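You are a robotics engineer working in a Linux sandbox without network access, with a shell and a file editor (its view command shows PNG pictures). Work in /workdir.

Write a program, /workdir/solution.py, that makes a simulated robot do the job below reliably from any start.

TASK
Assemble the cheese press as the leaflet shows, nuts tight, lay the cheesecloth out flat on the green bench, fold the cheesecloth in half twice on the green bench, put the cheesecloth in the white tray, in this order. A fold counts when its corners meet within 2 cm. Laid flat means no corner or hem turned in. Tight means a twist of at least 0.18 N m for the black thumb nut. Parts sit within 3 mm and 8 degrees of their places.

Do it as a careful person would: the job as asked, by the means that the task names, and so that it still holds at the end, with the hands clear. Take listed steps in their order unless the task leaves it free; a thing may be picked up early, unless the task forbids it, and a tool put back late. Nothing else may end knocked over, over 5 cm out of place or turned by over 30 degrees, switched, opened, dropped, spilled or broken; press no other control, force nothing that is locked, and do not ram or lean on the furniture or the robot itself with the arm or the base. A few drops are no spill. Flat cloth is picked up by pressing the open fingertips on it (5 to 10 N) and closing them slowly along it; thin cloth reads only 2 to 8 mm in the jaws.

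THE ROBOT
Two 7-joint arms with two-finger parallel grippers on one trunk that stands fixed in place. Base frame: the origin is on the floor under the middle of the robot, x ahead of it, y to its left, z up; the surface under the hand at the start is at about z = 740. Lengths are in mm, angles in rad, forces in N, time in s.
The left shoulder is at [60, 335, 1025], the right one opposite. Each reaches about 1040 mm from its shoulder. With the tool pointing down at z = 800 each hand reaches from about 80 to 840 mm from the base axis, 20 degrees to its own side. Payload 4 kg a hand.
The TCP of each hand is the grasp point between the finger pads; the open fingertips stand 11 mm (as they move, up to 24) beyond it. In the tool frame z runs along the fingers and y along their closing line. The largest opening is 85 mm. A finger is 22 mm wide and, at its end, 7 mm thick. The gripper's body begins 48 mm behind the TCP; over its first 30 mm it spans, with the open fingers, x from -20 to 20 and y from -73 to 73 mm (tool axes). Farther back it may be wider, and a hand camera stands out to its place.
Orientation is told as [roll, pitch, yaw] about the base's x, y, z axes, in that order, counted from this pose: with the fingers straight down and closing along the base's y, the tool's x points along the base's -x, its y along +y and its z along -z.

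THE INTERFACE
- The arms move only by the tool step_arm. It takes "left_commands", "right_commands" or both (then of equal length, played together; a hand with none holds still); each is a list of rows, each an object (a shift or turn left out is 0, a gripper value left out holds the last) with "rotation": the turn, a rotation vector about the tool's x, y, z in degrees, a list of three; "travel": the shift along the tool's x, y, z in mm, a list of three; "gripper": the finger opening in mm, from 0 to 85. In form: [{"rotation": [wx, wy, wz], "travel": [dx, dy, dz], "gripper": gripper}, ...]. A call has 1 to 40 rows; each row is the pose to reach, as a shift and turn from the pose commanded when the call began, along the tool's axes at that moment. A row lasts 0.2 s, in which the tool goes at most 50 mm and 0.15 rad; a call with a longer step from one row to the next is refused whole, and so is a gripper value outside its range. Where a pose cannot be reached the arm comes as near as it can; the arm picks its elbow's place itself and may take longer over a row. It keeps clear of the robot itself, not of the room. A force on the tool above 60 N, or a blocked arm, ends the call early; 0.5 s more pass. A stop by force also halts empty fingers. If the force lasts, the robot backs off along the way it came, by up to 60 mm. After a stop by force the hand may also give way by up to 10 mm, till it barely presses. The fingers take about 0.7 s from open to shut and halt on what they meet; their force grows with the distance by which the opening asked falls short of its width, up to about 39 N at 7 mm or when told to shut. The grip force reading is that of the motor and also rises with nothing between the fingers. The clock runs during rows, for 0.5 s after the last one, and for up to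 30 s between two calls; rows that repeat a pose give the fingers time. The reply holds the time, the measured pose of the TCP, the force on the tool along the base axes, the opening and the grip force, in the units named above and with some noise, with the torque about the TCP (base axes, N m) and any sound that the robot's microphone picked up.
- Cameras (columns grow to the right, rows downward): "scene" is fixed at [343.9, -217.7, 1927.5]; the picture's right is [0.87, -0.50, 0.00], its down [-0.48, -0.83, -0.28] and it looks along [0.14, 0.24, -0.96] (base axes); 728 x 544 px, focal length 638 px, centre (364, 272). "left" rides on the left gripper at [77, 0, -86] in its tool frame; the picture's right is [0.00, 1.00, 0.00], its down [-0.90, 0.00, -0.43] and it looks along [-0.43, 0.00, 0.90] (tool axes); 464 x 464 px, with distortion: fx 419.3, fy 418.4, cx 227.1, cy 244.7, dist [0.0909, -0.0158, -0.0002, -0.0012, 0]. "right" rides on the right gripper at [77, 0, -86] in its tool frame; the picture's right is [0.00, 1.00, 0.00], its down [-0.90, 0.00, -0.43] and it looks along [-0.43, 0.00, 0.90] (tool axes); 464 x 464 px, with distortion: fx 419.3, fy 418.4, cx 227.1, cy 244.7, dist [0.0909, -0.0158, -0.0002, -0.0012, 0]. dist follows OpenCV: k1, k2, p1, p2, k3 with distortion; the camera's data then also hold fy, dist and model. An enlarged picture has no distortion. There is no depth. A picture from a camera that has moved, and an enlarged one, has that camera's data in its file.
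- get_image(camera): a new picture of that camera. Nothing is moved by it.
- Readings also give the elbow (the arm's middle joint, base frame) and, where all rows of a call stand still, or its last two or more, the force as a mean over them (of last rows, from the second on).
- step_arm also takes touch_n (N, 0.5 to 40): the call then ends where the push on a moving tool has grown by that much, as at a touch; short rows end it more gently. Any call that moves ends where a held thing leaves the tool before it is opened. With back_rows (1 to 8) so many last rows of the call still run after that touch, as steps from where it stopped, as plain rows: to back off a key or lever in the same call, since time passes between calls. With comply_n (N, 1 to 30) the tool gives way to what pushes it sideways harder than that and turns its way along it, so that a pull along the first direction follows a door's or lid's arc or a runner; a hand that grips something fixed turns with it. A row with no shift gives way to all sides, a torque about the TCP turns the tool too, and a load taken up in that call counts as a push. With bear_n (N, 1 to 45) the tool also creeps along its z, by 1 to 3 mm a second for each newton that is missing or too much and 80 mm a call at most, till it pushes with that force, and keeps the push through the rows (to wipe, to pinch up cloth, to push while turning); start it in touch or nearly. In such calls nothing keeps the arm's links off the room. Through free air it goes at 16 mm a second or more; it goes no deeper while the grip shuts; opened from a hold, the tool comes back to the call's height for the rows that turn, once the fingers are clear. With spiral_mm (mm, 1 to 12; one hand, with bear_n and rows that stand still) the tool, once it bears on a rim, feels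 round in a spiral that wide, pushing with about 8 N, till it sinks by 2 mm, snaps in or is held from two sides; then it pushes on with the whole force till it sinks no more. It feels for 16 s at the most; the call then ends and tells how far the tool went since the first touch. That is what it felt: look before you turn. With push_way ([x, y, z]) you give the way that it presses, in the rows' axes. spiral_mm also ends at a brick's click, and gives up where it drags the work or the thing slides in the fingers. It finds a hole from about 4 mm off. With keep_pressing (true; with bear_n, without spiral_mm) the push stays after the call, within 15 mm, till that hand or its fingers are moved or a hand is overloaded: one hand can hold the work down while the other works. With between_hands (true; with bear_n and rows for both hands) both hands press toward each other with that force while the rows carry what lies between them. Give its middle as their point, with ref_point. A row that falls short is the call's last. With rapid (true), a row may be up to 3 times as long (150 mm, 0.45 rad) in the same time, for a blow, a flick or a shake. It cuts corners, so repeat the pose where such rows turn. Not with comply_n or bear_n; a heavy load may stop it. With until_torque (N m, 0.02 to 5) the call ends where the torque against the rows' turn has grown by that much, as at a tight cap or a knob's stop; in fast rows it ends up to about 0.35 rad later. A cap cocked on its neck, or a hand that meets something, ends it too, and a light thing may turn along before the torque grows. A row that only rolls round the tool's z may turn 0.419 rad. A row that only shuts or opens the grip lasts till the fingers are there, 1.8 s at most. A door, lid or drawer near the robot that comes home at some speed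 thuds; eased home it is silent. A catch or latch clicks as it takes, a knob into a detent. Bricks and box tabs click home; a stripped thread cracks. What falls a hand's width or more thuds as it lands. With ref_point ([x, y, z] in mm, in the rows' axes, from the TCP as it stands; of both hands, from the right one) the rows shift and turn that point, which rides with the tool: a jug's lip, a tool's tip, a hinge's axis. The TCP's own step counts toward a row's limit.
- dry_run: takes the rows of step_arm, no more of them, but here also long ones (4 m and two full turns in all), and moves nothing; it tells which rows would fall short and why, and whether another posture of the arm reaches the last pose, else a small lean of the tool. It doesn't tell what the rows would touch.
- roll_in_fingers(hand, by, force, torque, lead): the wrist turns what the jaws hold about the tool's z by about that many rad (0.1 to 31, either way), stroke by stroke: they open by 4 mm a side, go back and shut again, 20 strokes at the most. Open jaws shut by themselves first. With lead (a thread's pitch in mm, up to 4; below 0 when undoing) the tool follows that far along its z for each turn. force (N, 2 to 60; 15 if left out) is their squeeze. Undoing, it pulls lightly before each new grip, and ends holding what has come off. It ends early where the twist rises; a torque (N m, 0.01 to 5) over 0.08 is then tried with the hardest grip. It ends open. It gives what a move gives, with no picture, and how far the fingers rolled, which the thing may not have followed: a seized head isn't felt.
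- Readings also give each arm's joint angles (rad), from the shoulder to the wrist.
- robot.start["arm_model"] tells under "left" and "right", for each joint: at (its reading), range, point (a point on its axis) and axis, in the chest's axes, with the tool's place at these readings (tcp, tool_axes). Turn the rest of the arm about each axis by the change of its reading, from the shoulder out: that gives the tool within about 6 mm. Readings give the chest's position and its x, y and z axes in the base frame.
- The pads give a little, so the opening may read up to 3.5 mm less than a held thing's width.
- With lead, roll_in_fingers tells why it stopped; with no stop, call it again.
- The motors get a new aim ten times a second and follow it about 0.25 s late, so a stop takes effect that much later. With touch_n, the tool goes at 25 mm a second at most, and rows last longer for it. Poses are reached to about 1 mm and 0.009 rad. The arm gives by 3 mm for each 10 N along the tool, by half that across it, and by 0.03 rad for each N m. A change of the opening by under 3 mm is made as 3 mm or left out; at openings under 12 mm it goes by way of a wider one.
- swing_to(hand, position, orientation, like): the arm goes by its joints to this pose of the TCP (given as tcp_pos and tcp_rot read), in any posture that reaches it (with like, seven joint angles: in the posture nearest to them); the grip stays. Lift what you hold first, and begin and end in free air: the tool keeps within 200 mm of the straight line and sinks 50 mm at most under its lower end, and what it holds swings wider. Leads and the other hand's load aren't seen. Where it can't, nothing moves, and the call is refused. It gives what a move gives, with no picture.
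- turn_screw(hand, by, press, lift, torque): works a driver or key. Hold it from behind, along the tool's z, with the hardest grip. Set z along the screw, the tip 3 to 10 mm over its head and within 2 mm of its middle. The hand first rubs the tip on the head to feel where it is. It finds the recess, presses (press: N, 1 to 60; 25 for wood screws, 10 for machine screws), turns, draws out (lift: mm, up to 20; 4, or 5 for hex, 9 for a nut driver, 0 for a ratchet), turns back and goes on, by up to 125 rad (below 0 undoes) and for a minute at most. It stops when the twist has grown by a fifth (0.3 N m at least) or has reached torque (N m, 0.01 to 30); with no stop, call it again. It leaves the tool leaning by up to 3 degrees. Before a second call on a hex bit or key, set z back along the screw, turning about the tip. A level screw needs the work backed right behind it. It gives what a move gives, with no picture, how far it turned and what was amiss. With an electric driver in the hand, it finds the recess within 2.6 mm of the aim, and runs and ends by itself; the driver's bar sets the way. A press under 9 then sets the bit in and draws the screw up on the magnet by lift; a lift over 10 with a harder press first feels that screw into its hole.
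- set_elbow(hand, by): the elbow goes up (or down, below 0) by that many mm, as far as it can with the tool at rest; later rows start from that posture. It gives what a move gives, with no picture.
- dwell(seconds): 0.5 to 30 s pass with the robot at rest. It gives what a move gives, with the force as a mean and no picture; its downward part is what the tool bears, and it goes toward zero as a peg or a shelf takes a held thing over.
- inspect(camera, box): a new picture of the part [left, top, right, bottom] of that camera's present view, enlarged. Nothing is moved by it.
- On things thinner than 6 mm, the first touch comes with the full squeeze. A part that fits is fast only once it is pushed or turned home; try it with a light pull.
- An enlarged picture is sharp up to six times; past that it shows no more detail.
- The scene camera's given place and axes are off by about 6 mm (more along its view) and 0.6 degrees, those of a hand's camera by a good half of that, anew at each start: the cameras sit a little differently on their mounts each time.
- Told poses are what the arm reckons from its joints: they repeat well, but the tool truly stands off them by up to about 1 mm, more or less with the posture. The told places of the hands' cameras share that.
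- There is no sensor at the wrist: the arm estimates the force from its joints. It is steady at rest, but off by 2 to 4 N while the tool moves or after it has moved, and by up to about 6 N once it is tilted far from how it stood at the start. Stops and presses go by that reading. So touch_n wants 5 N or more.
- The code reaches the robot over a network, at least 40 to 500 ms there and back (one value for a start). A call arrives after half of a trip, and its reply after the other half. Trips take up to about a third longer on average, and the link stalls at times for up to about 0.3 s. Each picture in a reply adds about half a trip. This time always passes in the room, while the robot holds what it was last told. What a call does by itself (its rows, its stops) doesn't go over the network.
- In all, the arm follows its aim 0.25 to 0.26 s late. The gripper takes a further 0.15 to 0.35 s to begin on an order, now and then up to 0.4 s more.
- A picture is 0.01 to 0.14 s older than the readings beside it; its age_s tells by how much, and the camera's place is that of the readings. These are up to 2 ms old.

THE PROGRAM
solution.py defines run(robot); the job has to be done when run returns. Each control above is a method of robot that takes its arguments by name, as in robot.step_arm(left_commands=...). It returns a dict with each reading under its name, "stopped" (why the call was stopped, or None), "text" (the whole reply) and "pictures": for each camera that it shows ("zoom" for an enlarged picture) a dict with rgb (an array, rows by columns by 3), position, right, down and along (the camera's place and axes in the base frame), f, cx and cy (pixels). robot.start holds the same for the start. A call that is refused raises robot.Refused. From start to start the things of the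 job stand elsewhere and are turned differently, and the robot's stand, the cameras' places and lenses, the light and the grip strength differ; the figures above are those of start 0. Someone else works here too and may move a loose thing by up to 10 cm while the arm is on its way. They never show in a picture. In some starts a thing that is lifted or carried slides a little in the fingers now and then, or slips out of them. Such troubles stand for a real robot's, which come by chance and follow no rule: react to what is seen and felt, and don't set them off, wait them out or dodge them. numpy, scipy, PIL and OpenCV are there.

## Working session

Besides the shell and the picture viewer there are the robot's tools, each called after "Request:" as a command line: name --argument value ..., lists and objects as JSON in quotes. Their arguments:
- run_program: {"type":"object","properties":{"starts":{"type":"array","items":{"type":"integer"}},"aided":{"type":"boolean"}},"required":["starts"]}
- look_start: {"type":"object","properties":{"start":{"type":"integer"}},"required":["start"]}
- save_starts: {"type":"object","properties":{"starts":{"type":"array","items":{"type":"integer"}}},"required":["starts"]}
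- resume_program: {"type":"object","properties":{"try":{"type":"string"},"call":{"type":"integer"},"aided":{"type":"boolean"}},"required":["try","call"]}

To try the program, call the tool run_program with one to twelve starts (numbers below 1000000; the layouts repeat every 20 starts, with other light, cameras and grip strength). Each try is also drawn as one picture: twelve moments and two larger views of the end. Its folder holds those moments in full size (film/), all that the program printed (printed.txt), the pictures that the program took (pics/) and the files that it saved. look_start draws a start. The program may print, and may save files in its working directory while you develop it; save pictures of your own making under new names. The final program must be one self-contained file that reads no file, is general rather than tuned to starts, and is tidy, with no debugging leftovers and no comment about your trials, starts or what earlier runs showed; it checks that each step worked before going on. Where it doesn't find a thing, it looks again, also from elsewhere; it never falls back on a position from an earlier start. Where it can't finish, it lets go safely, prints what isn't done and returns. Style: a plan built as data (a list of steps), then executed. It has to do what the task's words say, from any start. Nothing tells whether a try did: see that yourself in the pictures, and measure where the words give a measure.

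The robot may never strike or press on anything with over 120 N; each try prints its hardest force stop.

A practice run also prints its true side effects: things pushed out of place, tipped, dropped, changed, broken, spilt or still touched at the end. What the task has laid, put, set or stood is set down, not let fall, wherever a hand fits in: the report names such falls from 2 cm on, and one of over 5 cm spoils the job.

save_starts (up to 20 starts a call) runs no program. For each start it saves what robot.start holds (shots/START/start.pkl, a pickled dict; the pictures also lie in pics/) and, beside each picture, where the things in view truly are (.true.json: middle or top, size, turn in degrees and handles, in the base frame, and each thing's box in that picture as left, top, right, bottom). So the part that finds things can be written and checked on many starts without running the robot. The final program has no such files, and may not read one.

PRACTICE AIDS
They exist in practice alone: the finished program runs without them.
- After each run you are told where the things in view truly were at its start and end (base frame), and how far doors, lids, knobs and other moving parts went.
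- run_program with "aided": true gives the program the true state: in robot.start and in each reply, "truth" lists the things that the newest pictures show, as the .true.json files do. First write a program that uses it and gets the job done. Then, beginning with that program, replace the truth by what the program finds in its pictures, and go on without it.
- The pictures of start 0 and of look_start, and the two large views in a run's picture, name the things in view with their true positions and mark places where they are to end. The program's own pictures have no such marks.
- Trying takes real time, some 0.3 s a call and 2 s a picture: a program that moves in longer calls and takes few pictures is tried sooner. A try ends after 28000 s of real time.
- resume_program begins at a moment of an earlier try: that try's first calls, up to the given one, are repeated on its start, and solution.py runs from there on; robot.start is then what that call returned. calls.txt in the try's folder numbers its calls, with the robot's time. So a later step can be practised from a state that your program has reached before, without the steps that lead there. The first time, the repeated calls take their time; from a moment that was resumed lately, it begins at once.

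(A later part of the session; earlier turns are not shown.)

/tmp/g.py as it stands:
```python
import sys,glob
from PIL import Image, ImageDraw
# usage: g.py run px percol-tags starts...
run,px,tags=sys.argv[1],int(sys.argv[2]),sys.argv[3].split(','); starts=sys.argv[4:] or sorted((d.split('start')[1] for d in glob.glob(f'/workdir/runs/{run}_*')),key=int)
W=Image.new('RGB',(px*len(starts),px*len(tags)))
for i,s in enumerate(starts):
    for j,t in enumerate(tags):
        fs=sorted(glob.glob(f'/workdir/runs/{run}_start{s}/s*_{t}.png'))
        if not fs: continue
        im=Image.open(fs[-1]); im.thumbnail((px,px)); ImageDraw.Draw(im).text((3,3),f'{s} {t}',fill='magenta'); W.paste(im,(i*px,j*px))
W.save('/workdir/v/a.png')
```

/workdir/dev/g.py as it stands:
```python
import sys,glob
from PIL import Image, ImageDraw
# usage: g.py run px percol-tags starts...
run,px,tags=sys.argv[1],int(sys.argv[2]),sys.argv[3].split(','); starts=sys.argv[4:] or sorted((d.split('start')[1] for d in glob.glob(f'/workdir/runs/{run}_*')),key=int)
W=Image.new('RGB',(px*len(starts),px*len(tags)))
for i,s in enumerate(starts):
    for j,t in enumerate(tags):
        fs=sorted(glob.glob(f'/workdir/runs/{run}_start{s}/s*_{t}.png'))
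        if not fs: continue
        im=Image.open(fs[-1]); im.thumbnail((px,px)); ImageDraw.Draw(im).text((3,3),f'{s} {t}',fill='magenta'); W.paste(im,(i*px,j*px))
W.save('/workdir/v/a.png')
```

```bash
cd /workdir; for r in 050 051 052 053 054 055 056 057 058 059 060 061 062 063; do d=$(ls -d runs/${r}_* | head -1); echo "$r $(stat -c %y $d/log.txt | cut -c12-16) $(ls -d runs/${r}_* | wc -l) $(grep -l laid runs/${r}_*/log.txt | wc -l)"; done; for d in $(grep -l laid runs/05[2-8]_*/log.txt); do echo "## $d"; grep -v '^ *q \|^ L' $d | cut -c1-130 | tr '\n' ';' | sed 's/, /,/g; s/  */ /g' | cut -c1-900; echo; done
```

```text
050 03:02 7 4
051 03:24 7 6
052 03:37 7 5
053 03:59 7 5
054 04:21 7 3
055 04:40 7 7
056 05:07 7 0
057 05:29 7 5
058 06:03 7 0
059 06:39 7 0
060 06:47 5 0
061 07:07 7 0
062 07:23 7 7
063 07:42 7 0
## runs/052_start213/log.txt
V (30,48,3,40); g 1.9 2.8; g 1.6 1.6;s0 w 310 K2 [-312,157,0] K3 [-308,-122,0];s1 w 315 K2 [-320,149,0] K3 [-296,-154,0]; g 4.0 3.1; g 1.6 1.9; g 1.6 1.9;F1 [153,325] miss [-3,-20,-15] [4,-11,1]; g 4.3; far x [-40,-55,-50,-42] y [-162,148,152,-143] z [1,2,1,15]; far x [-23,-45,-40,-24] y [-163,142,146,-144] z [1,2,1,15]; far x [-2,-26,-21,-3] y [-164,141,146,-145] z [1,2,1,15]; held x [-1,-27,-23,-14] y [-164,139,143,-138] z [1,1,1,12]; g 1.9 2.5; hang x [29,15,-37,-7] y [-10,-2,21,-9] z [8,12,58,56];F2 [152,167] SPREAD 79 x [26,22,-40,-8] y [28,30,-14,-44] z [1,2,1,10]; g 6.8 2.5; g 2.5 2.5; h x [37,28,-43,-22] y [4,3,-2,-4] z [10,11,48,60]; g 2.5 2.5; laid x [-17,-15,15,16] y [-34,-27,39,22] z [7,5,9,9];TRAY [171,150] SPREAD 79 x [-26,-22,28,21] y [-27,-20,31,15] z [7,6,10,6];

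## runs/052_start233/log.txt
V (30,48,3,80); g 4.9 2.3; g 1.6 1.6;s0 w 309 K2 [-313,153,0] K3 [-309,-125,1];s1 w 314 K2 [-319,147,0] K3 [-313,-163,0]; g 5.2 2.0; g 1.6 2.0; g 1.6 2.0;F1 [155,316] miss [1,1,0] [23,-3,0]; g 4.3; far x [-54,-36,-54,-54] y [-155,151,155,-147] z [1,1,1,2]; far x [-41,-11,-29,-40] y [-136,140,143,-129] z [1,1,1,2]; far x [-4,27,10,-3] y [-132,139,140,-124] z [1,1,1,2]; held x [-14,27,9,-16] y [-117,139,140,-100] z [1,1,1,1]; g 2.0 2.3; hang x [-14,24,6,-16] y [-7,9,4,-6] z [71,35,47,92];F2 [154,157] SPREAD 92 x [-14,27,6,-19] y [-9,32,26,-48] z [1,1,1,1]; g 4.0 10.1; g 2.9 9.5; h x [-13,24,6,-16] y [-4,4,4,-3] z [77,45,52,99]; g 2.9 7.6; laid x [11,-37,-7,33] y [11,-20,2,8] z [6,5,9,7];TRAY [173,162] SPREAD 73 x [7,-28,-7,27] y [13,-30,-1,18] z [6,5,12,8];

## runs/052_start253/log.txt
V (30,48,20,60); g 2.9 1.7; g 1.9 1.9;s0 w 308 K2 [-313,153,0] K3 [-308,-124,0];s1 w 316 K2 [-320,145,0] K3 [-296,-153,0]; g 2.4 1.9; g 1.9 1.9; g 1.9 1.9;F1 [152,321] miss [1,-15,-10] [0,-9,1]; g 2.9; far x [-56,-62,-49,-61] y [-161,152,152,-130] z [2,1,1,10]; far x [-51,-58,-44,-51] y [-142,133,133,-111] z [2,1,2,10]; far x [-36,-40,-25,-33] y [-127,119,120,-96] z [2,1,2,10]; held x [-53,-49,-35,-39] y [-97,102,106,-61] z [1,1,1,13]; g 3.6 2.9; hang x [-7,-5,9,3] y [-2,9,3,-10] z [84,80,80,120];F2 [155,165] SPREAD 44 x [3,-4,9,-8] y [6,10,12,-28] z [1,13,5,1]; g 3.6 1.9; g 3.6 1.9; h x [25,32,-59,2] y [-18,-7,46,-21] z [2,9,79,34]; g 3.6 1.9; laid x [-47,-47,96,-1] y [9,-7,-16,14] z [13,5,5,5];TRAY [163,137] SPREAD 145 x [-44,-37,90,-9] y [-18,-31,38,11] z [13,5,5,5];

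## runs/052_start74/log.txt
V (22,48,10,80); g 2.0 2.0; g 2.0 2.0;s0 w 311 K2 [-315,144,0] K3 [-310,-137,1];s1 w 316 K2 [-320,142,0] K3 [-311,-169,0]; g 4.9 1.6; g 1.6 1.6; g 1.6 1.6;F1 [156,317] miss [0,-2,-1] [9,0,-1]; g 2.3; far x [-54,-62,-61,-53] y [-161,152,144,-156] z [2,1,2,3]; far x [-46,-43,-41,-43] y [-138,135,126,-134] z [2,1,2,3]; far x [-15,-8,-5,-11] y [-131,130,122,-126] z [2,1,2,3]; held x [-23,-10,-12,-22] y [-115,126,107,-100] z [2,2,1,2]; g 3.6 2.3; hang x [-1,5,2,-5] y [-9,6,7,-3] z [66,60,82,85];F2 [161,158] SPREAD 25 x [-1,5,0,-3] y [9,11,-7,-12] z [1,2,3,1]; g 5.6 2.0; g 4.9 2.0; h x [21,32,-54,1] y [-6,4,12,-10] z [1,1,80,19]; g 4.9 1.6; laid x [-40,28,56,-43] y [-26,-50,50,25] z [14,6,12,5];TRAY [157,152] SPREAD 121 x [-39,34,50,-46] y [-29,-46,53,22] z [12,7,15,5];

## runs/052_start76/log.txt
V (30,40,10,100); g 5.7 2.1; g 1.6 2.1;s0 w 308 K2 [-312,154,0] K3 [-309,-124,16];s1 w 314 K2 [-317,138,0] K3 [-306,-171,0]; g 5.2 2.1; g 2.1 2.1; g 2.1 2.1;F1 [158,316] miss [-3,3,0] [2,6,0]; g 2.1; far x [-53,-59,-59,-48] y [-159,154,142,-158] z [1,1,2,2]; far x [2,-20,-20,8] y [-165,145,134,-163] z [1,1,2,2]; far x [51,27,28,57] y [-165,144,132,-164] z [1,1,2,2]; held x [53,28,29,41] y [-165,144,132,-143] z [1,1,2,1]; g 1.6 1.6; hang x [34,73,-58,-50] y [-56,51,2,2] z [1,1,42,42];F2 [162,162] SPREAD 199 x [17,113,-72,-58] y [4,56,-19,-41] z [1,6,1,10]; g 1.6 1.6; g 1.6 1.6; h x [40,79,-52,-67] y [30,38,-34,-35] z [1,1,39,45]; g 1.6 1.6; laid x [6,46,-10,-41] y [-39,-57,51,45] z [4,4,8,4];TRAY [152,170] SPREAD 141 x [-15,7,18,-10] y [-40,-75,50,65] z [5,4,10,5];

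## runs/053_start233/log.txt
V ((12,0),(34,142),(13,0),78); g 2.0 2.3; g 1.6 1.6;s0 w 308 K2 [-311,154,0] K3 [-308,-132,0]; e 20;sm w 308 K2 [-311,154,0] K3 [-307,-137,0];s1 w 312 K2 [-315,149,0] K3 [-313,-150,0]; g 2.0 2.0; g 2.0 2.0; g 2.0 2.0;F1 [156,319] miss [9,-4,0] [1,-11,1]; g 2.0 3.2; g 2.3 2.0; hang x [-30,-51,-69,-61] y [-127,-6,5,79] z [176,12,46,317]; mid x [143,-30,-1,195] y [-131,-8,44,82] z [1,1,9,115]; down x [127,-39,-10,15] y [-123,-5,47,82] z [8,1,2,4]; off x [126,-42,-13,3] y [-118,-6,47,79] z [15,1,2,1]; e -102; smooth x [112,-57,-30,-11] y [-118,-11,44,78] z [16,1,3,1];F2 [133,138] SPREAD 231 x [135,-56,-44,-35] y [-84,-25,36,73] z [16,1,3,1]; g 4.0; g 3.2; h x [-36,-19,-92,-20] y [-78,-35,36,18] z [-1,183,1,175]; g 3.2; laid x [-16,-61,20,-60] y [-42,-16,114,47] z [7,16,43,11];TRAY [112,162] SPREAD 178 x [45,-6,0,-39] y [-48,-70,108,9] z [8,5,43,5];

## runs/053_start253/log.txt
V ((5,0.55),(34,142),(7,0.5),45); g 3.6 1.7; g 1.9 1.7;s0 w 309 K2 [-313,147,0] K3 [-306,-133,0]; e 20;sm w 309 K2 [-313,147,0] K3 [-307,-135,0];s1 w 312 K2 [-316,148,1] K3 [-313,-149,0]; g 1.9 1.7; g 1.9 1.7; g 1.9 1.7;F1 [154,315] miss [-2,-5,-1] [0,-3,0]; g 4.1 3.1; g 3.1 3.1; hang x [-61,-62,-67,-61] y [68,20,34,68] z [312,26,39,318]; mid x [196,-7,7,196] y [69,7,33,69] z [114,1,7,120]; down x [34,-24,-11,37] y [69,3,31,69] z [6,1,8,12]; off x [-2,-33,-22,-5] y [72,-1,28,65] z [1,1,7,2]; e 41; smooth x [0,-28,-18,-1] y [73,-1,28,64] z [1,1,8,1];F2 [157,174] SPREAD 79 x [16,-22,-8,14] y [30,-39,-12,21] z [1,1,8,1]; g 3.1; g 2.9; h x [-20,7,16,-6] y [84,27,52,80] z [170,155,176,180]; g 2.9; laid x [-51,-50,-35,-52] y [88,22,45,75] z [12,5,17,17];TRAY [149,153] SPREAD 76 x [4,-13,7,2] y [33,-41,-14,21] z [5,5,13,5];

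## runs/053_start74/log.txt
V ((12,0),(48,143),(7,0.5),None); g 2.0 2.0; g 2.0 2.0;s0 w 309 K2 [-312,149,0] K3 [-309,-137,0]; e 24;sm w 309 K2 [-312,148,0] K3 [-309,-143,0];s1 w 314 K2 [-316,149,0] K3 [-313,-155,0]; g 2.0 2.0; g 2.0 2.0; g 2.0 2.0;F1 [156,320] miss [4,-6,0] [0,-7,1]; g 3.2 6.5; g 2.9 3.2; hang x [-60,-46,-42,-60] y [70,64,75,78] z [328,33,39,319]; mid x [198,-9,32,197] y [72,54,83,80] z [127,1,14,119]; down x [53,-10,25,49] y [72,63,86,81] z [15,1,18,9]; off x [19,-16,11,14] y [75,67,90,73] z [14,5,18,10]; e 32; smooth x [29,-11,26,26] y [77,66,88,73] z [15,6,15,10];F2 [165,163] SPREAD 43 x [11,-28,8,9] y [2,-12,13,-2] z [15,6,15,10]; g 3.2; g 2.9; h x [33,0,38,34] y [-15,-8,-9,-15] z [238,252,256,251]; g 2.9; laid x [-53,-95,-48,-52] y [41,36,47,41] z [15,6,33,28];TRAY [148,154] SPREAD 43 x [15,-24,1,9] y [1,-17,14,1] z [16,5,35,19];

## runs/053_start76/log.txt
V ((3,0,56),(48,143),(10,0.7),None); g 2.3 2.1; g 2.3 1.6;s0 w 308 K2 [-301,141,6] K3 [-306,-109,0]; e 22;sm w 308 K2 [-301,141,6] K3 [-308,-129,0];s1 w 312 K2 [-306,140,9] K3 [-313,-143,0]; g 2.1 3.9; g 2.1 2.1; g 2.1 2.1;F1 [165,316] miss [1,12,0] [32,9,-7]; g 6.0 2.1; g 2.1 4.4; hang x [-59,-65,-25,-59] y [67,29,59,72] z [297,22,36,313]; mid x [197,-25,-2,198] y [70,33,64,74] z [100,1,1,115]; down x [20,-37,-9,20] y [76,36,66,76] z [1,1,1,6]; off x [18,-43,-14,-10] y [78,35,68,70] z [3,1,1,3]; e 8; smooth x [6,-49,-24,-19] y [76,34,66,66] z [6,1,1,4];F2 [171,162] SPREAD 69 x [29,-30,-2,3] y [12,-23,6,5] z [6,1,1,4]; g 6.5; g 2.3; h x [53,-5,29,37] y [7,-20,-17,-8] z [236,249,232,240]; g 2.3; laid x [-28,-88,-50,-41] y [71,40,41,50] z [8,6,6,15];TRAY [156,157] SPREAD 70 x [25,-32,2,5] y [19,-22,-4,6] z [8,5,19,10];

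## runs/053_start94/log.txt
V ((5,0.55),(34,128),(13,0),78); g 4.8 3.2; g 1.9 1.9;s0 w 309 K2 [-315,152,0] K3 [-307,-138,0]; e 21;sm w 309 K2 [-315,152,0] K3 [-306,-145,0];s1 w 313 K2 [-318,149,0] K3 [-313,-158,0]; g 1.9 1.9; g 1.9 1.9; g 1.9 1.9;F1 [156,319] miss [6,-5,-1] [0,-5,1]; g 6.4 3.2; g 3.2 3.2; hang x [-58,-55,-53,-59] y [71,51,68,82] z [315,27,37,317]; mid x [198,2,24,198] y [73,79,88,84] z [113,3,18,115]; down x [47,-18,0,46] y [73,80,94,85] z [3,1,6,5]; off x [45,-19,0,25] y [75,82,96,81] z [3,1,6,3]; e 7; smooth x [48,-28,-3,26] y [77,84,99,82] z [2,1,5,6];F2 [183,157] SPREAD 76 x [38,-39,-14,15] y [-7,-3,13,-3] z [2,1,5,6]; g 11.2; g 10.9; h x [74,9,-67,74] y [66,61,18,64] z [2,166,4,2]; g 10.9; laid x [77,-44,-39,68] y [179,59,-2,164] z [1,9,4,1];TRAY [196,124] SPREAD 219 x [100,-94,-88,82] y [43,-7,-68,33] z [1,5,5,1];

## runs/054_start213/log.txt
V (3,(0,0),('left',0,0)); b [[2,3]] [[0,-2]]; g 4.0 1.9; g 1.6 1.9;s0 w 309 K2 [-312,155,0] K3 [-308,-130,0]; e 19;sm w 309 K2 [-312,155,0] K3 [-307,-127,0];s1 w 314 K2 [-317,154,0] K3 [-313,-158,0]; b [[4,3]] [[2,-1]]; g 2.5 2.5; g 1.9 1.6; down x [-118,-124,-161,-147] y [-160,150,151,-160] z [5,5,1,1]; off x [-139,-137,-162,-147] y [-160,149,153,-161] z [19,22,1,1]; pat x [-144,-149,-161,-147] y [-162,150,154,-161] z [14,17,1,1];F1 [157,317] miss [3,-1,13] [12,-5,16]; b [] [[-2,-12],[3,0]]; g 9.9 4.0; g 9.6 2.5; down x [-71,-65,-79,-72] y [-174,-128,-129,-171] z [8,35,4,1]; off x [-71,-62,-73,-71] y [-176,-157,-127,-172] z [3,4,20,1]; pat x [-67,-60,-70,-67] y [-203,-184,-159,-199] z [3,4,16,1];F2 [159,162] SPREAD 44 x [-2,6,-2,-2] y [-17,2,27,-13] z [3,4,16,1]; b [[-1,1],[-20,-7],[-4,-2]]; g 4.0; g 2.8; h x [14,7,4,8] y [16,22,29,20] z [234,246,256,231]; g 2.8; laid x [-53,-59,-56,-59

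## runs/054_start253/log.txt
V (3,(3,0),('right',3,0)); b [[2,3]] [[-1,-3]]; g 2.4 1.7; g 1.9 1.7;s0 w 309 K2 [-312,154,0] K3 [-310,-134,0]; e 22;sm w 309 K2 [-312,154,0] K3 [-310,-139,0];s1 w 314 K2 [-318,148,0] K3 [-313,-157,0]; b [[1,5]] [[1,-3]]; g 2.9 4.1; g 2.4 1.7; down x [-120,-124,-157,-154] y [-158,144,153,-157] z [5,5,1,1]; off x [-130,-130,-159,-154] y [-159,145,154,-157] z [18,18,1,1]; pat x [-150,-147,-159,-154] y [-158,144,155,-157] z [4,17,1,1];F1 [157,315] miss [4,-1,3] [11,-11,16]; b [] [[0,1],[-1,-3]]; g 3.1 5.3; g 1.7 2.9; down x [-58,-70,-76,-69] y [101,153,163,124] z [10,6,1,3]; off x [-65,-70,-76,-66] y [180,154,161,125] z [10,4,1,18]; pat x [-59,-65,-72,-68] y [180,175,178,154] z [24,7,1,23];F2 [158,150] SPREAD 27 x [7,1,-6,-3] y [8,3,7,-17] z [24,7,1,23]; b [[-9,-10],[-8,-2],[0,0],[-19,15]]; g 1.7; g 1.7; h x [-45,-53,-55,7] y [48,45,47,-32] z [15,6,-2,245]; g 1.7; laid x [94,84,146,-61] y [

## runs/054_start74/log.txt
V (0,(0,0.6),('left',0,0.6)); b [[1,2]] [[2,-2]]; g 1.6 2.0; g 1.6 1.6;s0 w 311 K2 [-314,154,0] K3 [-311,-133,0]; e 20;sm w 311 K2 [-314,154,0] K3 [-310,-140,0];s1 w 315 K2 [-319,149,0] K3 [-314,-159,0]; b [[0,1]] [[1,-2]]; g 3.6 4.0; g 1.6 1.6; down x [-120,-125,-158,-153] y [-161,143,153,-159] z [5,6,1,1]; off x [-128,-141,-158,-153] y [-163,143,153,-159] z [16,21,1,1]; pat x [-152,-151,-158,-153] y [-164,145,154,-159] z [11,17,1,1];F1 [154,316] miss [1,-5,10] [6,-10,16]; b [] [[-9,-4],[1,3]]; g 9.2 6.5; g 8.8 2.9; down x [-68,-73,-78,-71] y [-178,-141,-127,-170] z [7,25,6,1]; off x [-63,-76,-78,-65] y [-209,-186,-171,-201] z [6,2,21,1]; pat x [-59,-74,-76,-61] y [-240,-218,-204,-232] z [5,1,20,1];F2 [162,157] SPREAD 40 x [5,-5,-4,4] y [-18,6,21,-10] z [5,1,20,1]; b [[3,-1],[-7,-25],[-3,-7]]; g 3.2; g 2.9; h x [19,9,19,15] y [11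,22,28,14] z [255,254,256,234]; g 2.9; laid x [-49,-58,-56

## runs/055_start193/log.txt
V (('right',16),{},'centre'); b [[5,7]] [[-5,-10]]; g 5.9 1.5; g 1.9 1.5;s0 w 310 K2 [-300,133,0] K3 [-309,-134,0]; e 25;s1 w 315 K2 [-313,140,1] K3 [-314,-164,0]; g 4.4 1.9; g 1.5 1.9; g 1.5 1.9; hang x [5,-7,0,-6] y [-154,113,151,-148] z [-159,-162,-158,-167];F1 [153,311] miss [4,1,0] [19,-51,0]; g 2.2 5.9; g 2.2 1.9; down x [-76,-32,-71,-79] y [-165,-56,-117,-164] z [1,14,2,1]; off x [-75,-34,-66,-77] y [-169,-60,-103,-170] z [1,19,3,1]; iron x [-64,-34,-59,-66] y [-193,-83,-127,-194] z [1,20,9,2];F2 [158,149] SPREAD 116/117 x [-10,25,-2,-12] y [-43,65,22,-44] z [1,20,8,2]; b []; g 4.4; g 3.3; h x [-43,-42,-35,-47] y [21,-13,-20,21] z [52,85,67,60]; g 3.3; laid x [-116,-82,-80,-117] y [-30,-49,-70,-27] z [21,9,11,24];TRAY [161,160] SPREAD 56/57 x [-18,17,20,-19] y [13,-4,-25,15] z [22,9,11,24];

## runs/055_start213/log.txt
V (('right',16),{},'own'); b [[2,6]] [[0,-5]]; g 4.0 1.6; g 1.6 1.6;s0 w 307 K2 [-310,154,0] K3 [-308,-129,1]; e 18;s1 w 314 K2 [-318,146,0] K3 [-292,-155,0]; g 3.1 1.9; g 1.6 1.9; g 1.6 1.9; hang x [0,2,-9,-5] y [-157,154,150,-150] z [-163,-169,-167,-153];F1 [157,315] miss [-11,-8,-12] [-1,5,-1]; g 8.4 3.7; g 8.1 3.7; down x [-73,-66,-67,-62] y [-154,-120,-119,-147] z [1,5,5,10]; off x [-73,-61,-63,-55] y [-155,-121,-121,-146] z [1,23,24,2]; iron x [-75,-69,-69,-57] y [-166,-154,-158,-155] z [1,18,17,2];F2 [158,154] SPREAD 21/22 x [-7,-2,-2,10] y [-8,4,0,4] z [1,18,17,2]; b [[-1,1],[-13,-4],[-10,-1],[-21,4]]; g 7.1; g 3.1; h x [-89,17,20,22] y [-57,17,12,11] z [12,263,256,235]; g 3.1; laid x [-70,-49,-44,-53] y [-59,-47,-52,-54] z [5,37,31,5];TRAY [152,157] SPREAD 19/29 x [-7,-4,0,12] y [3,1,-7,3] z [6,29,23,5];

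## runs/055_start233/log.txt
V (('right',42),{},'own'); b [[3,5]] [[-1,-6]]; g 4.3 1.6; g 1.6 1.6;s0 w 309 K2 [-311,154,0] K3 [-309,-129,0]; e 16;s1 w 315 K2 [-319,148,0] K3 [-313,-165,0]; g 2.0 2.0; g 2.0 2.0; g 2.0 2.0; hang x [10,5,-4,-11] y [-156,154,150,-152] z [-161,-168,-166,-163];F1 [157,317] miss [1,0,-1] [-1,5,-1]; g 6.5 3.6; g 3.2 3.2; down x [-64,-70,-71,-64] y [-159,-113,-114,-159] z [1,8,9,2]; off x [-61,-70,-71,-62] y [-170,-141,-142,-170] z [1,22,21,1]; iron x [-63,-73,-73,-64] y [-178,-161,-161,-178] z [1,23,18,2]; iron2 x [-60,-71,-71,-61] y [-184,-171,-172,-185] z [1,21,15,2];F2 [161,153] SPREAD 17/26 x [5,-5,-5,4] y [-6,7,6,-7] z [1,21,15,2]; b [[-2,0],[-4,-17],[-3,-16],[0,0]]; g 2.9; g 2.9; h x [-89,11,9,22] y [-33,26,26,14] z [4,274,261,235]; g 2.9; laid x [-99,-59,-62,-48] y [-22,-37,-36,-50] z [5,46,32,7];TRAY [156,158] SPREAD 51/51 x [-24,-1,1,24] y [19,-8,-11,0] z [5,31,19,4];

## runs/055_start253/log.txt
V (('right',60),{'single': True},'own'); b [[2,6]] [[-1,-6]]; g 4.8 1.7; g 1.7 1.7;s0 w 309 K2 [-313,149,0] K3 [-307,-136,0]; e 23;s1 w 315 K2 [-319,147,0] K3 [-313,-164,0]; g 1.7 4.8; g 1.7 1.9; g 1.7 1.9; hang x [2,5,1,1] y [-156,154,158,-152] z [-163,-167,-165,-168];F1 [156,318] miss [3,-3,-1] [0,-2,0]; g 4.8; g 1.9; down x [-75,-60,-69,-78] y [-165,-114,-112,-164] z [2,15,13,2]; off x [-76,-48,-72,-79] y [-182,-135,-150,-180] z [1,31,24,2]; iron x [-73,-52,-47,-77] y [-187,-154,-195,-184] z [1,28,12,3]; iron2 x [-71,-54,-46,-75] y [-191,-173,-200,-189] z [1,10,12,2];F2 [156,162] SPREAD 31/33 x [-10,9,14,-14] y [-2,14,-13,1] z [1,10,12,2]; b [[-1,3],[-26,5],[-10,28],[0,-2]]; g 3.1; g 3.1; h x [-91,18,33,14] y [-56,17,10,20] z [3,250,265,235]; g 3.1; laid x [-100,-46,-34,-52] y [-34,-53,-65,-49] z [8,22,38,7];TRAY [148,161] SPREAD 72/72 x [-37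,12,25,0] y [17,7,-19,-5] z [7,19,18,5];

## runs/055_start74/log.txt
V (('left',16),{},'flip'); b [[1,9]] [[2,-8]]; g 1.6 2.0; g 1.6 2.0;s0 w 310 K2 [-314,148,0] K3 [-310,-133,0]; e 19;s1 w 316 K2 [-319,142,0] K3 [-311,-170,0]; g 1.6 1.6; g 1.6 1.6; g 1.6 1.6; hang x [4,13,-7,2] y [-155,154,150,-153] z [-159,-165,-163,-166];F1 [156,316] miss [1,1,0] [3,5,0]; g 6.8 3.6; g 3.2 2.3; down x [-81,-68,-70,-73] y [102,162,158,117] z [4,1,1,13]; off x [-82,-67,-68,-76] y [130,163,161,143] z [26,1,1,20]; iron x [-75,-64,-65,-73] y [177,173,172,176] z [7,1,1,7];F2 [165,152] SPREAD 12/13 x [-6,5,4,-4] y [2,-1,-2,1] z [7,1,1,7]; b []; g 4.3; g 2.3; h x [-23,-11,-5,-23] y [14,3,29,24] z [48,47,58,52]; g 2.3; laid x [9,54,72,29] y [-62,-93,-56,-43] z [5,5,20,5];TRAY [158,165] SPREAD 69/69 x [-34,18,33,-17] y [-3,-32,7,28] z [5,5,12,5];

## runs/055_start76/log.txt
V (('left',72),{'single': True},'flip'); b [[1,4]] [[2,-5]]; g 5.2 2.9; g 1.6 2.3;s0 w 309 K2 [-313,149,1] K3 [-309,-135,1]; e 20;s1 w 314 K2 [-320,146,0] K3 [-313,-166,0]; g 2.1 2.1; g 2.1 2.1; g 2.1 2.1; hang x [10,4,-6,1] y [-156,151,152,-153] z [-160,-168,-167,-164];F1 [158,318] miss [3,-1,-1] [4,2,0]; g 3.6; g 3.1; down x [-59,-70,-76,-54] y [87,163,162,150] z [22,1,1,17]; off x [-76,-70,-75,-59] y [139,166,165,157] z [38,1,1,14]; iron x [-79,-70,-74,-58] y [167,178,177,169] z [11,1,1,14]; iron2 x [-80,-67,-71,-55] y [175,184,184,176] z [8,1,1,14];F2 [164,158] SPREAD 25/26 x [-12,1,-3,13] y [-6,5,4,-3] z [8,1,1,14]; b []; g 3.1; g 2.9; h x [-38,-20,-17,-27] y [31,14,15,37] z [70,54,55,74]; g 2.9; laid x [-59,17,44,-20] y [-58,-112,-83,-33] z [5,5,11,5];TRAY [150,150] SPREAD 112/112 x [-55,26,56,-27] y [-1,-27,-6,35] z [6,5,13,7];

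## runs/055_start94/log.txt
V (('left',42),{},'centre'); b [[2,9]] [[1,-7]]; g 1.9 1.9; g 1.9 1.9;s0 w 309 K2 [-313,154,0] K3 [-310,-129,0]; e 17;s1 w 315 K2 [-320,143,0] K3 [-313,-167,0]; g 6.1 1.9; g 1.6 1.9; g 1.6 1.9; hang x [7,16,3,0] y [-169,137,153,-152] z [-158,-179,-162,-165];F1 [156,327] miss [7,-20,1] [-19,-14,1]; g 11.2 4.8; g 10.9 2.6; down x [-75,-77,-59,-73] y [107,162,175,122] z [16,2,1,40]; off x [-82,-78,-62,-81] y [144,165,179,155] z [19,3,1,9]; iron x [-82,-74,-56,-80] y [174,179,194,169] z [18,3,1,6]; iron2 x [-79,-71,-54,-78] y [179,184,197,174] z [19,3,1,6];F2 [161,160] SPREAD 33/36 x [-8,-1,17,-8] y [-4,0,13,-9] z [19,3,1,6]; b []; g 2.9; g 2.9; h x [-50,-49,-30,-54] y [39,-32,-31,-2] z [56,42,47,59]; g 2.6; laid x [-64,-116,-110,-108] y [75,-16,26,-2] z [5,29,5,22];TRAY [157,130] SPREAD 109/111 x [31,-13,-11,-7] y [59,-40,5,-24] z [5,28,5,22];

## runs/057_start19/log.txt
V {'wipe': 's'}; cal [-3,0] [-5,0] [1,0] [-1,2]; b [[-2,7]] [[-1,-5]]; g 5.3 5.3; g 2.0 2.0; e 21 16; cal [-3,1] [-3,-1] [2,-1] [0,0];F0 [310,311] K [164,-159,-2] [161,158,-2] [-157,148,-2] [-151,-161,-2] open 1.0; b [] []; g 4.8 5.9; g 2.0 2.0;F1 [156,318] miss [1,-7,-2] [7,-2,0]; b [] [[-6,10],[-4,17]]; g 11.2 9.2; g 10.9 3.6; laid [-91,75,1] [-71,-196,37] [-75,-195,38] [-73,54,1]; g 10.9 3.6; se [-41,-16] [-41,-16] K0 [27,13] K3 [46,-9]; se [-13,9] [-12,-9] K0 [25,44] K3 [54,18]; over x [-10,-6,-12,28] y [47,-34,-35,23] z [-5,2,5,1]; off x [-11,-3,-10,25] y [42,-39,-21,19] z [-13,0,1,1];F2 [150,182] SPREAD 88/90 x [-10,2,-15,23] y [44,-43,-21,20] z [-17,2,-1,1]; b []; g 9.2; g 3.1; g 3.1;T [157,180] SPREAD 88/89 x [-6,16,-11,2] y [42,-43,-31,32] z [20,7,5,7];

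## runs/057_start25/log.txt
V {'wipe': 's'}; cal [6,3] [-3,-2] [-1,1] [-3,3]; b [[-4,5]] [[0,-3]]; g 1.6 2.4; g 1.6 2.4; e 20 15; cal [-5,0] [-3,-2] [1,0] [-2,3];F0 [311,312] K [166,-156,-2] [163,159,-2] [-156,148,-2] [-149,-165,-2] open 1.0; b [] []; g 4.4 2.0; g 1.6 2.0; !! swing_to was refused: it found no way there; nothing moved;F1 [154,318] miss [-1,-6,-3] [4,-2,0]; b [] [[-7,11],[-5,15]]; g 2.4 2.4; g 1.6 2.0; laid [112,72,1] [62,-83,28] [-69,-195,39] [-63,61,14]; g 1.6 2.0; se [19,-4] [19,-3] K0 [170,-4] K3 [-6,-15]; se [57,-7] [58,-25] K0 [115,19] K3 [-70,6]; over x [95,52,-54,-93] y [49,-68,-5,23] z [1,3,5,13]; off x [92,60,-56,-96] y [49,-73,7,18] z [1,3,27,14];F2 [174,142] SPREAD 193/193 x [81,71,-52,-100] y [72,-64,-11,3] z [1,3,21,14]; b []; g 4.8; g 2.0; g 2.0;T [152,140] SPREAD 183/184 x [81,48,-50,-79] y [66,-105,13,27] z [20,8,29,21];

## runs/057_start26/log.txt
V {'wipe': 'w'}; cal [11,-5] [-1,1] [1,-1] [0,2]; b [[-2,6]] [[-1,-6]]; g 1.6 1.6; g 1.6 1.6; e 23 20; cal [-1,1] [-2,0] [1,0] [1,1];F0 [312,315] K [161,-155,-2] [162,160,-2] [-157,149,-2] [-152,-164,-2] open 0.99; b [] []; g 4.3 2.0; g 1.6 2.0;F1 [153,320] miss [3,-10,-2] [11,-8,1]; b [] [[-10,4],[-3,15]]; g 5.9 3.6; g 2.0 3.2; laid [-58,82,1] [-52,-196,33] [-75,-196,40] [-60,65,2]; g 2.0 3.2; se [18,-21] [19,-2] K0 [-1,6] K3 [-3,-12]; se [1,-2] [0,-20] K0 [-1,26] K3 [-3,9]; over x [-5,17,-6,-6] y [32,-22,-26,16] z [1,1,6,3]; off x [-7,12,3,-9] y [18,-12,-6,0] z [1,6,4,2];F2 [157,167] SPREAD 34/34 x [-10,12,9,-11] y [17,-9,-8,0] z [1,3,3,2]; b []; g 2.3; g 2.3; g 2.3;T [154,165] SPREAD 37/37 x [-9,10,7,-8] y [20,-11,-13,4] z [5,7,7,6];

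## runs/057_start32/log.txt
V {'wipe': 's'}; cal [14,-14] [-3,0] [1,-2] [1,-1]; b [[-1,7]] [[-4,-7]]; g 2.4 2.0; g 2.4 2.0; e 23 19; cal [-4,0] [-2,-2] [1,1] [0,0];F0 [310,310] K [153,-157,3] [165,159,-2] [-153,145,-2] [-152,-163,-2] open 0.98; b [] []; g 2.0 4.0; g 2.0 2.0; #72 step_arm: right hand out of reach,approached as far as the arm can: row 4 (row 4: joint 6 at its end (1 is at the shoulder);F1 [156,317] miss [1,-7,-1] [-11,-1,1]; b [] [[-5,15],[-4,4]]; g 1.6 1.6; g 1.6 1.6; laid [0,64,3] [129,-26,2] [-66,-198,33] [-18,47,7]; g 1.6 1.6; se [54,-25] [55,-6] K0 [23,-9] K3 [5,-26]; se [10,-4] [13,14] K0 [18,-24] K3 [-2,-39]; over x [-22,104,-44,-38] y [34,-62,2,26] z [6,1,2,3]; off x [-26,105,-35,-43] y [26,-64,18,22] z [6,2,8,7];F2 [165,150] SPREAD 181/181 x [-24,120,-41,-55] y [23,-38,6,9] z [2,2,7,14]; b []; g 10.8; g 10.0; g 10.4;T [164,168] SPREAD 187/190 x [-15,119,-51,-53] y [71,-60,-12,1] z [37,7,8,16

## runs/057_start73/log.txt
V {'wipe': 'w','roll': 0.7}; cal [12,2] [-3,1] [2,-1] [-1,2]; b [[-1,8]] [[-1,-6]]; g 4.0 2.0; g 2.0 2.0; e 23 19; cal [-2,0] [-1,-3] [3,-1] [0,2];F0 [311,311] K [160,-155,-2] [160,160,-2] [-159,144,-2] [-153,-163,-2] open 0.99; b [] []; g 4.8 4.8; g 1.5 2.0;F1 [157,315] miss [2,4,0] [46,2,0]; b [] [[-3,-29],[-4,17]]; g 4.5 6.5; g 1.5 2.0; laid [124,99,1] [104,-58,10] [-69,-193,39] [-26,61,11]; g 2.0 2.0; se [20,-15] [21,4] K0 [182,18] K3 [32,-22]; se [53,0] [52,-19] K0 [128,38] K3 [-21,-3]; over x [81,67,-81,-67] y [71,-79,-9,17] z [1,4,6,11]; off x [82,72,-87,-66] y [68,-81,0,14] z [1,3,1,6];F2 [169,168] SPREAD 185/185 x [63,87,-82,-67] y [76,-70,5,-11] z [1,2,1,4]; b []; g 7.5; g 3.5; g 4.5;T [189,160] SPREAD 171/171 x [60,72,-67,-64] y [49,-79,21,9] z [29,9,11,10];
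```

View /workdir/v/a.png

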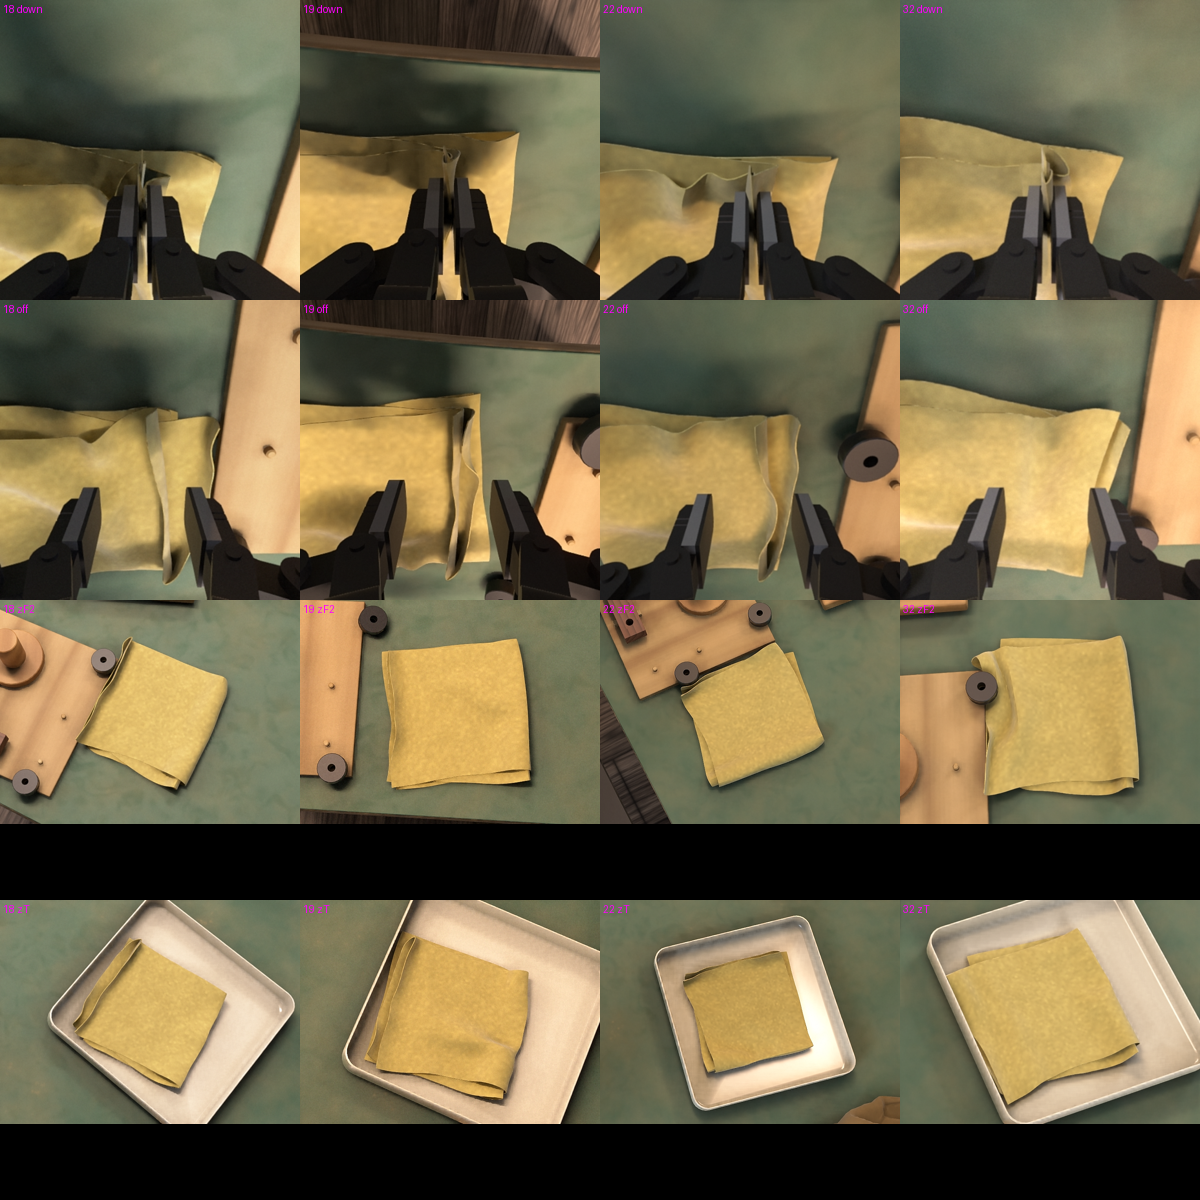

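```bash
cd /workdir; ls -la --time-style=+%d_%H:%M dev/main_[kr]*.py | awk '{print $6,$7}'; cat dev/main_k2.py | head -40; echo ------; cat dev/main_r4.py | head -40; grep -l dwell dev/*.py dev/*.txt
```

```text
25_00:11 dev/main_k1.py
25_06:45 dev/main_k2.py
24_22:27 dev/main_r1.py
24_23:03 dev/main_r2.py
25_00:20 dev/main_r3.py
25_01:07 dev/main_r4.py
def run(robot):
    job=Job(robot); g=job.arms; n=startno()
    x0,yaw={0:(350,0),1:(290,0),2:(420,0),3:(350,.3),4:(350,-.3)}[n]
    def nips(y,sp,a,b,z=130):
        F=Frame(vec(x0+78,0,740+z),about_z(yaw))
        return {'left':Nip(F.place(vec(-78+26+sp,y,0)),yaw-PI/2,1,a),'right':Nip(F.place(vec(-78+26,y,0)),yaw-PI/2,-1,b)}
    g.park()
    come_over(job,posed(nips(-140,170,.2,.2)),50)
    for y in(-140,130):
        carry(job,posed(nips(y,170,.2,.2)))
        for sp,a,b in((112,.2,.2),(112,.2,.1),(112,.2,0),(112,.1,0),(112,0,0)):
            P=posed(nips(y,sp,a,b))
            try: r=g.move_both({h:[P[h]] for h in HANDS})
            except Trouble as t: r=t
            print('P',y,sp,a,b,r,[round(norm(g.tool(h).p-P[h].p),1) for h in HANDS],[round(norm(P[h].lean),2) for h in HANDS],g.joints('right')[6])
            if r: break
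------
def zoomed(job,tag,cam='right'):
    r=job.arms.call('inspect',camera=cam,box=[100,150,356,350]); _k[0]+=1; Image.fromarray(r['pictures']['zoom']['rgb']).save(f's{_k[0]:02d}_{tag}.png')
def spose(h,n,op,outside,g,rho):
    c=n.moved(outside-op+g/2,11*abs(math.sin(n.splay))+(g/2+7)*math.sin(rho)); P=c.pose(h,-rho)
    return P.shifted(P.frame.R[:,2]*(TIP-fingertip(g)))
def study(job,h,n,op,outside,force,rho,film=True):
    g=job.arms; P=lambda gap: spose(h,n,op,outside,gap,rho(gap))
    come_over(job,{h:P(op)},op)
    g.move(h,*[P(op).shifted(UP*z) for z in(40,8,4,1)],grip=op)
    g.play({h:[g.aim[h]]*4},bear_n=force,keep_pressing=True); zoomed(job,'a')
    last=op
    for gap in [*np.arange(op-9,13,-9),0]:
        a=g.aim[h]; d=lambda q: Pose(a.p+P(q).p-P(last).p,P(q).yaw,P(q).lean)
        gs=[(last+gap)/2,gap,gap] if gap else [0,0,0,0]
        g.play({h:[d(q) for q in gs]},gs,bear_n=force,keep_pressing=True); last=gap
        T=g.tool(h); tip=T.place(vec(0,0,fingertip(g.gap(h)))); o=along(n.out)
        print(' gap',g.gap(h),'z',round(tip[2]-740,1),'roll',round(float(-T.R[:,2]@o),3),'F',g.force(h),'T',g.reading[h+'_ft_torque']); zoomed(job,'a')
def run(robot):
    job=Job(robot); g=job.arms; v=variant()
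    job.survey(); g.robot.start['truth']=LAST[0]['truth']; tray=cheat_calibrate(job)
    s=report(job,'F2'); C,X,Y=axes(s); o=s.frame.yaw
    spl,rho=[(.25,lambda g:.06),(.25,lambda g:1.8/(max(g,14)+7)),(0,lambda g:1.8/(max(g,14)+7))][v]
    print('V',v)
    study(job,'right',Nip(C[0]+Y*38,o,-1,spl),50,5,9,rho)
    g.move('right',g.aim['right'].shifted(UP*25),speed=60); zoomed(job,'a')
dev/main_c18.py
dev/main_p4.py
dev/main_r1.py
```

```bash
cd /workdir; for r in 058 059 060 061 062 063; do for d in runs/${r}_*; do echo "$(basename $d | sed 's/_start/:/') $(grep '^V\|^F2\|^T ' $d/log.txt | sed 's/, /,/g; s/ x \[.*\] y/ y/; s/\[[0-9]*,[0-9]*\] SPREAD//' | cut -c1-70 | tr '\n' ';')"; done; done
```

```text
058:18 V ({},{'roll': 0.8,'wait': 5},{'opening': 26,'ease': 14});F2  79/80 y [-48,8,19,21] z [5,1,1,18];
058:19 V ({'opening': 56,'ease': 24},{},{'opening': 26,'ease': 14});F2  12/21 y [-5,-1,2,4] z [20,1,1,17];T  8/18 y [-1,-1,0,1] z [23,5,5,21];
058:22 V ({},{},{});F2  39/39 y [-6,1,2,3] z [4,2,1,11];T  54/54 y [-20,6,10,4] z [5,7,6,20];
058:25 V ({'opening': 56,'ease': 24},{'wait': 5},{});
058:26 V ({},{'roll': 0.8},{'opening': 38});F2  30/34 y [-10,5,13,-8] z [17,2,1,17];T  22/27 y [-5,5,6,-6] z [21,6,6,21];
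058:32 V ({'opening': 56,'ease': 24},{'roll': 0,'wait': 5},{'opening': 38});F2  37/37 y [9,-16,4,2] z [17,1,1,17];
058:73 V ({},{'roll': 0.4},{});F2  29/35 y [-11,2,8,1] z [20,0,1,10];T  24/30 y [-7,3,6,-2] z [23,5,6,17];
059:18 V ({},{},{'inside': 14},{});F2  51/54 y [8,-4,-12,8] z [17,1,1,19];T  47/49 y [-13,0,-2,15] z [6,5,5,23];
059:19 V ({'inset': 27},{},{'inside': 14},{'opening': 32});
059:22 V ({},{},{},{});F2  23/30 y [-2,-2,-2,6] z [21,0,1,17];T  36/38 y [-17,1,1,16] z [20,4,5,20];
059:25 V ({},{},{},{});F2  128/128 y [-79,17,18,44] z [5,1,1,12];
059:26 V ({},{},{},{});F2  15/24 y [-1,1,-1,1] z [23,1,1,16];T  18/22 y [-7,6,-2,4] z [16,5,5,22];
059:32 V ({},{},{},{'opening': 32});F2  33/33 y [-22,10,9,4] z [8,1,1,15];T  40/43 y [0,-5,-8,14] z [5,5,5,19];
059:73 V ({'inset': 27},{},{},{});F2  36/38 y [-25,9,6,10] z [19,1,1,24];T  34/39 y [-23,9,5,9] z [26,5,5,25];
060:0 
060:1 
060:2 
060:3 
060:4 
061:18 V ({'taut': 5},{'lean': 0.1},{});F2  40/45 y [-9,0,-10,19] z [17,1,1,22];T  44/45 y [-10,-1,-13,23] z [17,4,5,11];
061:19 V ({'taut': 5},{},{});F2  8/15 y [1,-4,0,3] z [15,1,1,14];T  8/16 y [1,-3,0,2] z [19,5,5,18];
061:22 V ({},{},{});
061:25 V ({'taut': 5},{},{});F2  33/34 y [-16,-1,-1,17] z [27,1,1,21];T  31/38 y [-20,7,6,6] z [27,5,5,29];
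061:26 V ({},{'thickness': 1},{});F2  179/179 y [-80,7,33,40] z [11,1,1,18];T  37/42 y [9,-25,3,12] z [10,4,5,23];
061:32 V ({},{'thickness': 3},{});F2  27/31 y [8,-7,-10,8] z [17,1,1,16];T  32/34 y [12,-13,-15,16] z [20,4,5,18];
061:73 V ({},{'lean': 0.1},{});F2  38/41 y [5,-13,0,7] z [5,2,1,16];T  55/55 y [-24,-3,13,13] z [5,5,5,30];
062:18 V {'taut': 5};
062:26 V {};
062:32 V {'opening': 52,'ease': 14,'taut': 0,'inset': 27};
062:60 V {'opening': 54,'ease': 16,'taut': 0,'inset': 48};
062:73 V {'opening': 52,'ease': 14,'taut': 0,'inset': 27};
062:74 V {'opening': 54,'ease': 16,'taut': 3,'inset': 7};
062:76 V {'opening': 54,'ease': 16,'taut': 3,'inset': 7};
063:18 V ({},{'opening': 48},{});F2  35/37 y [13,-17,-13,17] z [14,1,1,13];T  34/36 y [13,-16,-14,17] z [19,5,5,17];
063:19 V ({},{'opening': 48},{});F2  14/23 y [-4,1,6,-3] z [19,1,1,18];T  16/23 y [-6,3,5,-2] z [22,5,5,21];
063:22 V ({},{},{});F2  13/20 y [2,1,1,-4] z [8,1,1,18];T  9/16 y [0,-1,-4,4] z [10,5,5,19];
063:25 V ({},{},{});F2  34/34 y [11,-19,-1,9] z [7,1,1,14];T  28/30 y [7,-17,3,8] z [14,5,5,19];
063:26 V ({},{},{});F2  46/48 y [-30,4,11,14] z [23,1,1,17];T  42/42 y [-23,0,7,16] z [26,5,5,22];
063:32 V ({},{},{});F2  19/27 y [7,-8,-5,7] z [21,1,1,11];T  9/22 y [0,-2,-1,3] z [25,5,6,17];
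063:73 V ({},{'opening': 48},{});F2  10/19 y [-1,-3,2,2] z [17,1,1,17];T  15/23 y [-4,1,4,-1] z [22,5,5,22];
```

```bash
cd /workdir; ls runs/052_start74 | tr '\n' ' ' | cut -c1-700; echo; grep -l "'far'" dev/*.py dev/*.txt; for r in 050 051; do for d in runs/${r}_*; do echo "$(basename $d | sed 's/_start/:/') $(grep '^V\|^F1\|^F2\|hang\| g ' $d/log.txt | sed -n '1p;/^F1/,/^F2/p' | sed 's/, /,/g' | cut -c1-70 | tr '\n' ';')"; done; done
```

```text
calls.txt film film.png log.txt pics printed.txt s01_z.png s02_s.png s03_z.png s04_z.png s05_z.png s06_far.png s07_far.png s08_far.png s09_mid.png s10_held.png s11_hang.png s12_off.png s13_z.png s14_t.png s15_h.png s16_laid.png s17_z.png solution.py 

dev/nip_old.py
050:173 V (18,0,48,'press');F1 [154,319] miss [1,-8,-1] [20,-8,1]; g 7.7; g 4.0; g 1.9 2.4;  hang x [35,18,-30,-23] y [-2,14,9,-21] z [8,10,48,46];F2 [161,163] SPREAD 72 x [41,3,-30,-14] y [2,22,-7,-17] z [4,4,1,11];
050:213 V (38,0,36,'hover');F1 [157,316] miss [4,0,-2] [1,5,-1]; g 3.7; g 2.8 2.8;  hang x [-1,3,0,-2] y [-13,14,13,-13] z [42,40,53,51];F2 [156,157] SPREAD 19 x [5,-1,-4,0] y [3,9,-2,-10] z [1,2,2,1];
050:233 V (38,0,36,'press');F1 [157,316] miss [1,-1,-3] [2,6,0]; g 4.0; g 1.6; g 1.6 2.3;  hang x [17,11,-18,-11] y [-2,5,2,-6] z [18,18,52,50];F2 [148,168] SPREAD 62 x [20,11,-19,-12] y [20,24,-11,-33] z [1,1,1,2];
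050:253 V (18,15,36,'press');F1 [156,318] miss [0,-2,-1] [-1,-2,0]; g 7.9; g 1.7; g 1.7 2.4;  hang x [19,24,-22,-22] y [-9,3,10,-3] z [10,7,53,51];F2 [160,170] SPREAD 83 x [25,32,-26,-31] y [24,23,-16,-31] z [1,14,1,6;
050:74 V (45,10,36,'hover');F1 [159,318] miss [68,-21,1] [-1,-18,1]; g 10.1; g 2.0 10.1;  hang x [93,64,-81,-76] y [-15,24,-7,-3] z [1,1,65,72];F2 [204,140] SPREAD 211 x [95,98,-100,-93] y [-48,1,33,15] z [1,6,1,9];
050:76 V (38,22,36,'press');F1 [158,316] miss [1,3,-1] [1,5,-1]; g 4.7; g 10.9; g 10.9 2.3;  hang x [20,27,-26,-22] y [3,14,-8,-8] z [13,8,62,49];F2 [162,173] SPREAD 77 x [24,26,-33,-17] y [22,23,-25,-20] z [1,14,1,1;
050:94 V (45,10,30,'press');F1 [157,317] miss [-1,1,-2] [1,5,0]; g 6.1; g 0.0;
051:173 V (30,64,70,70,5);F1 [154,324] miss [6,-17,-2] [-10,-15,1]; g 10.9; g 1.9 10.9;  hang x [28,65,-49,-43] y [-36,40,-1,-3] z [1,1,64,62];F2 [161,160] SPREAD 164 x [26,90,-67,-50] y [16,30,-19,-27] z [1,7,1,1;
051:213 V (30,48,76,0,5);F1 [156,316] miss [4,-3,-1] [-1,3,-1]; g 4.7; g 1.9 2.5;  hang x [16,6,-12,-10] y [-11,5,15,-8] z [10,10,35,29];F2 [156,161] SPREAD 36 x [14,6,-12,-9] y [12,12,-10,-15] z [1,1,1,2];
051:233 V (30,48,84,50,5);F1 [155,316] miss [-8,-8,-13] [7,4,0]; g 8.8; g 2.3 7.2;  hang x [24,64,-42,-46] y [-35,35,5,-5] z [1,1,41,42];F2 [166,165] SPREAD 131 x [26,67,-48,-46] y [17,33,-17,-34] z [1,11,1,;
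051:253 V (22,48,76,44,5);F1 [155,317] miss [2,-3,-1] [0,0,-1]; g 2.4; g 0.0 2.4;
051:74 V (38,48,66,0,5);F1 [156,316] miss [-1,2,0] [2,6,0]; g 2.3; g 1.6 2.3;  hang x [14,14,-15,-12] y [-11,5,8,-3] z [14,8,35,35];F2 [153,162] SPREAD 54 x [15,16,-19,-12] y [-6,26,1,-21] z [1,7,1,5];
051:76 V (22,64,70,0,3);F1 [158,317] miss [-1,4,-1] [0,4,0]; g 6.5; g 2.1 2.3;  hang x [19,40,-29,-30] y [-29,20,16,-8] z [1,1,39,33];F2 [154,173] SPREAD 87 x [20,34,-29,-25] y [29,27,-18,-37] z [1,12,1,4;
051:94 V (30,64,76,44,5);F1 [157,317] miss [3,0,-4] [-1,3,-1]; g 3.8; g 9.9 2.6;  hang x [15,20,-14,-20] y [-9,5,8,-4] z [24,15,39,57];F2 [153,162] SPREAD 64 x [17,19,-23,-13] y [-10,31,2,-23] z [1,1,1,4];
```

```bash
cd /workdir; sed -n '/^def fold_again/,/^def put_in/p' runs/052_start74/solution.py | cut -c1-190 | head -50; python3 dev/g.py 052 200 far,mid,held,hang,off 74 253 76 233 213
```

```text
(no output)
```

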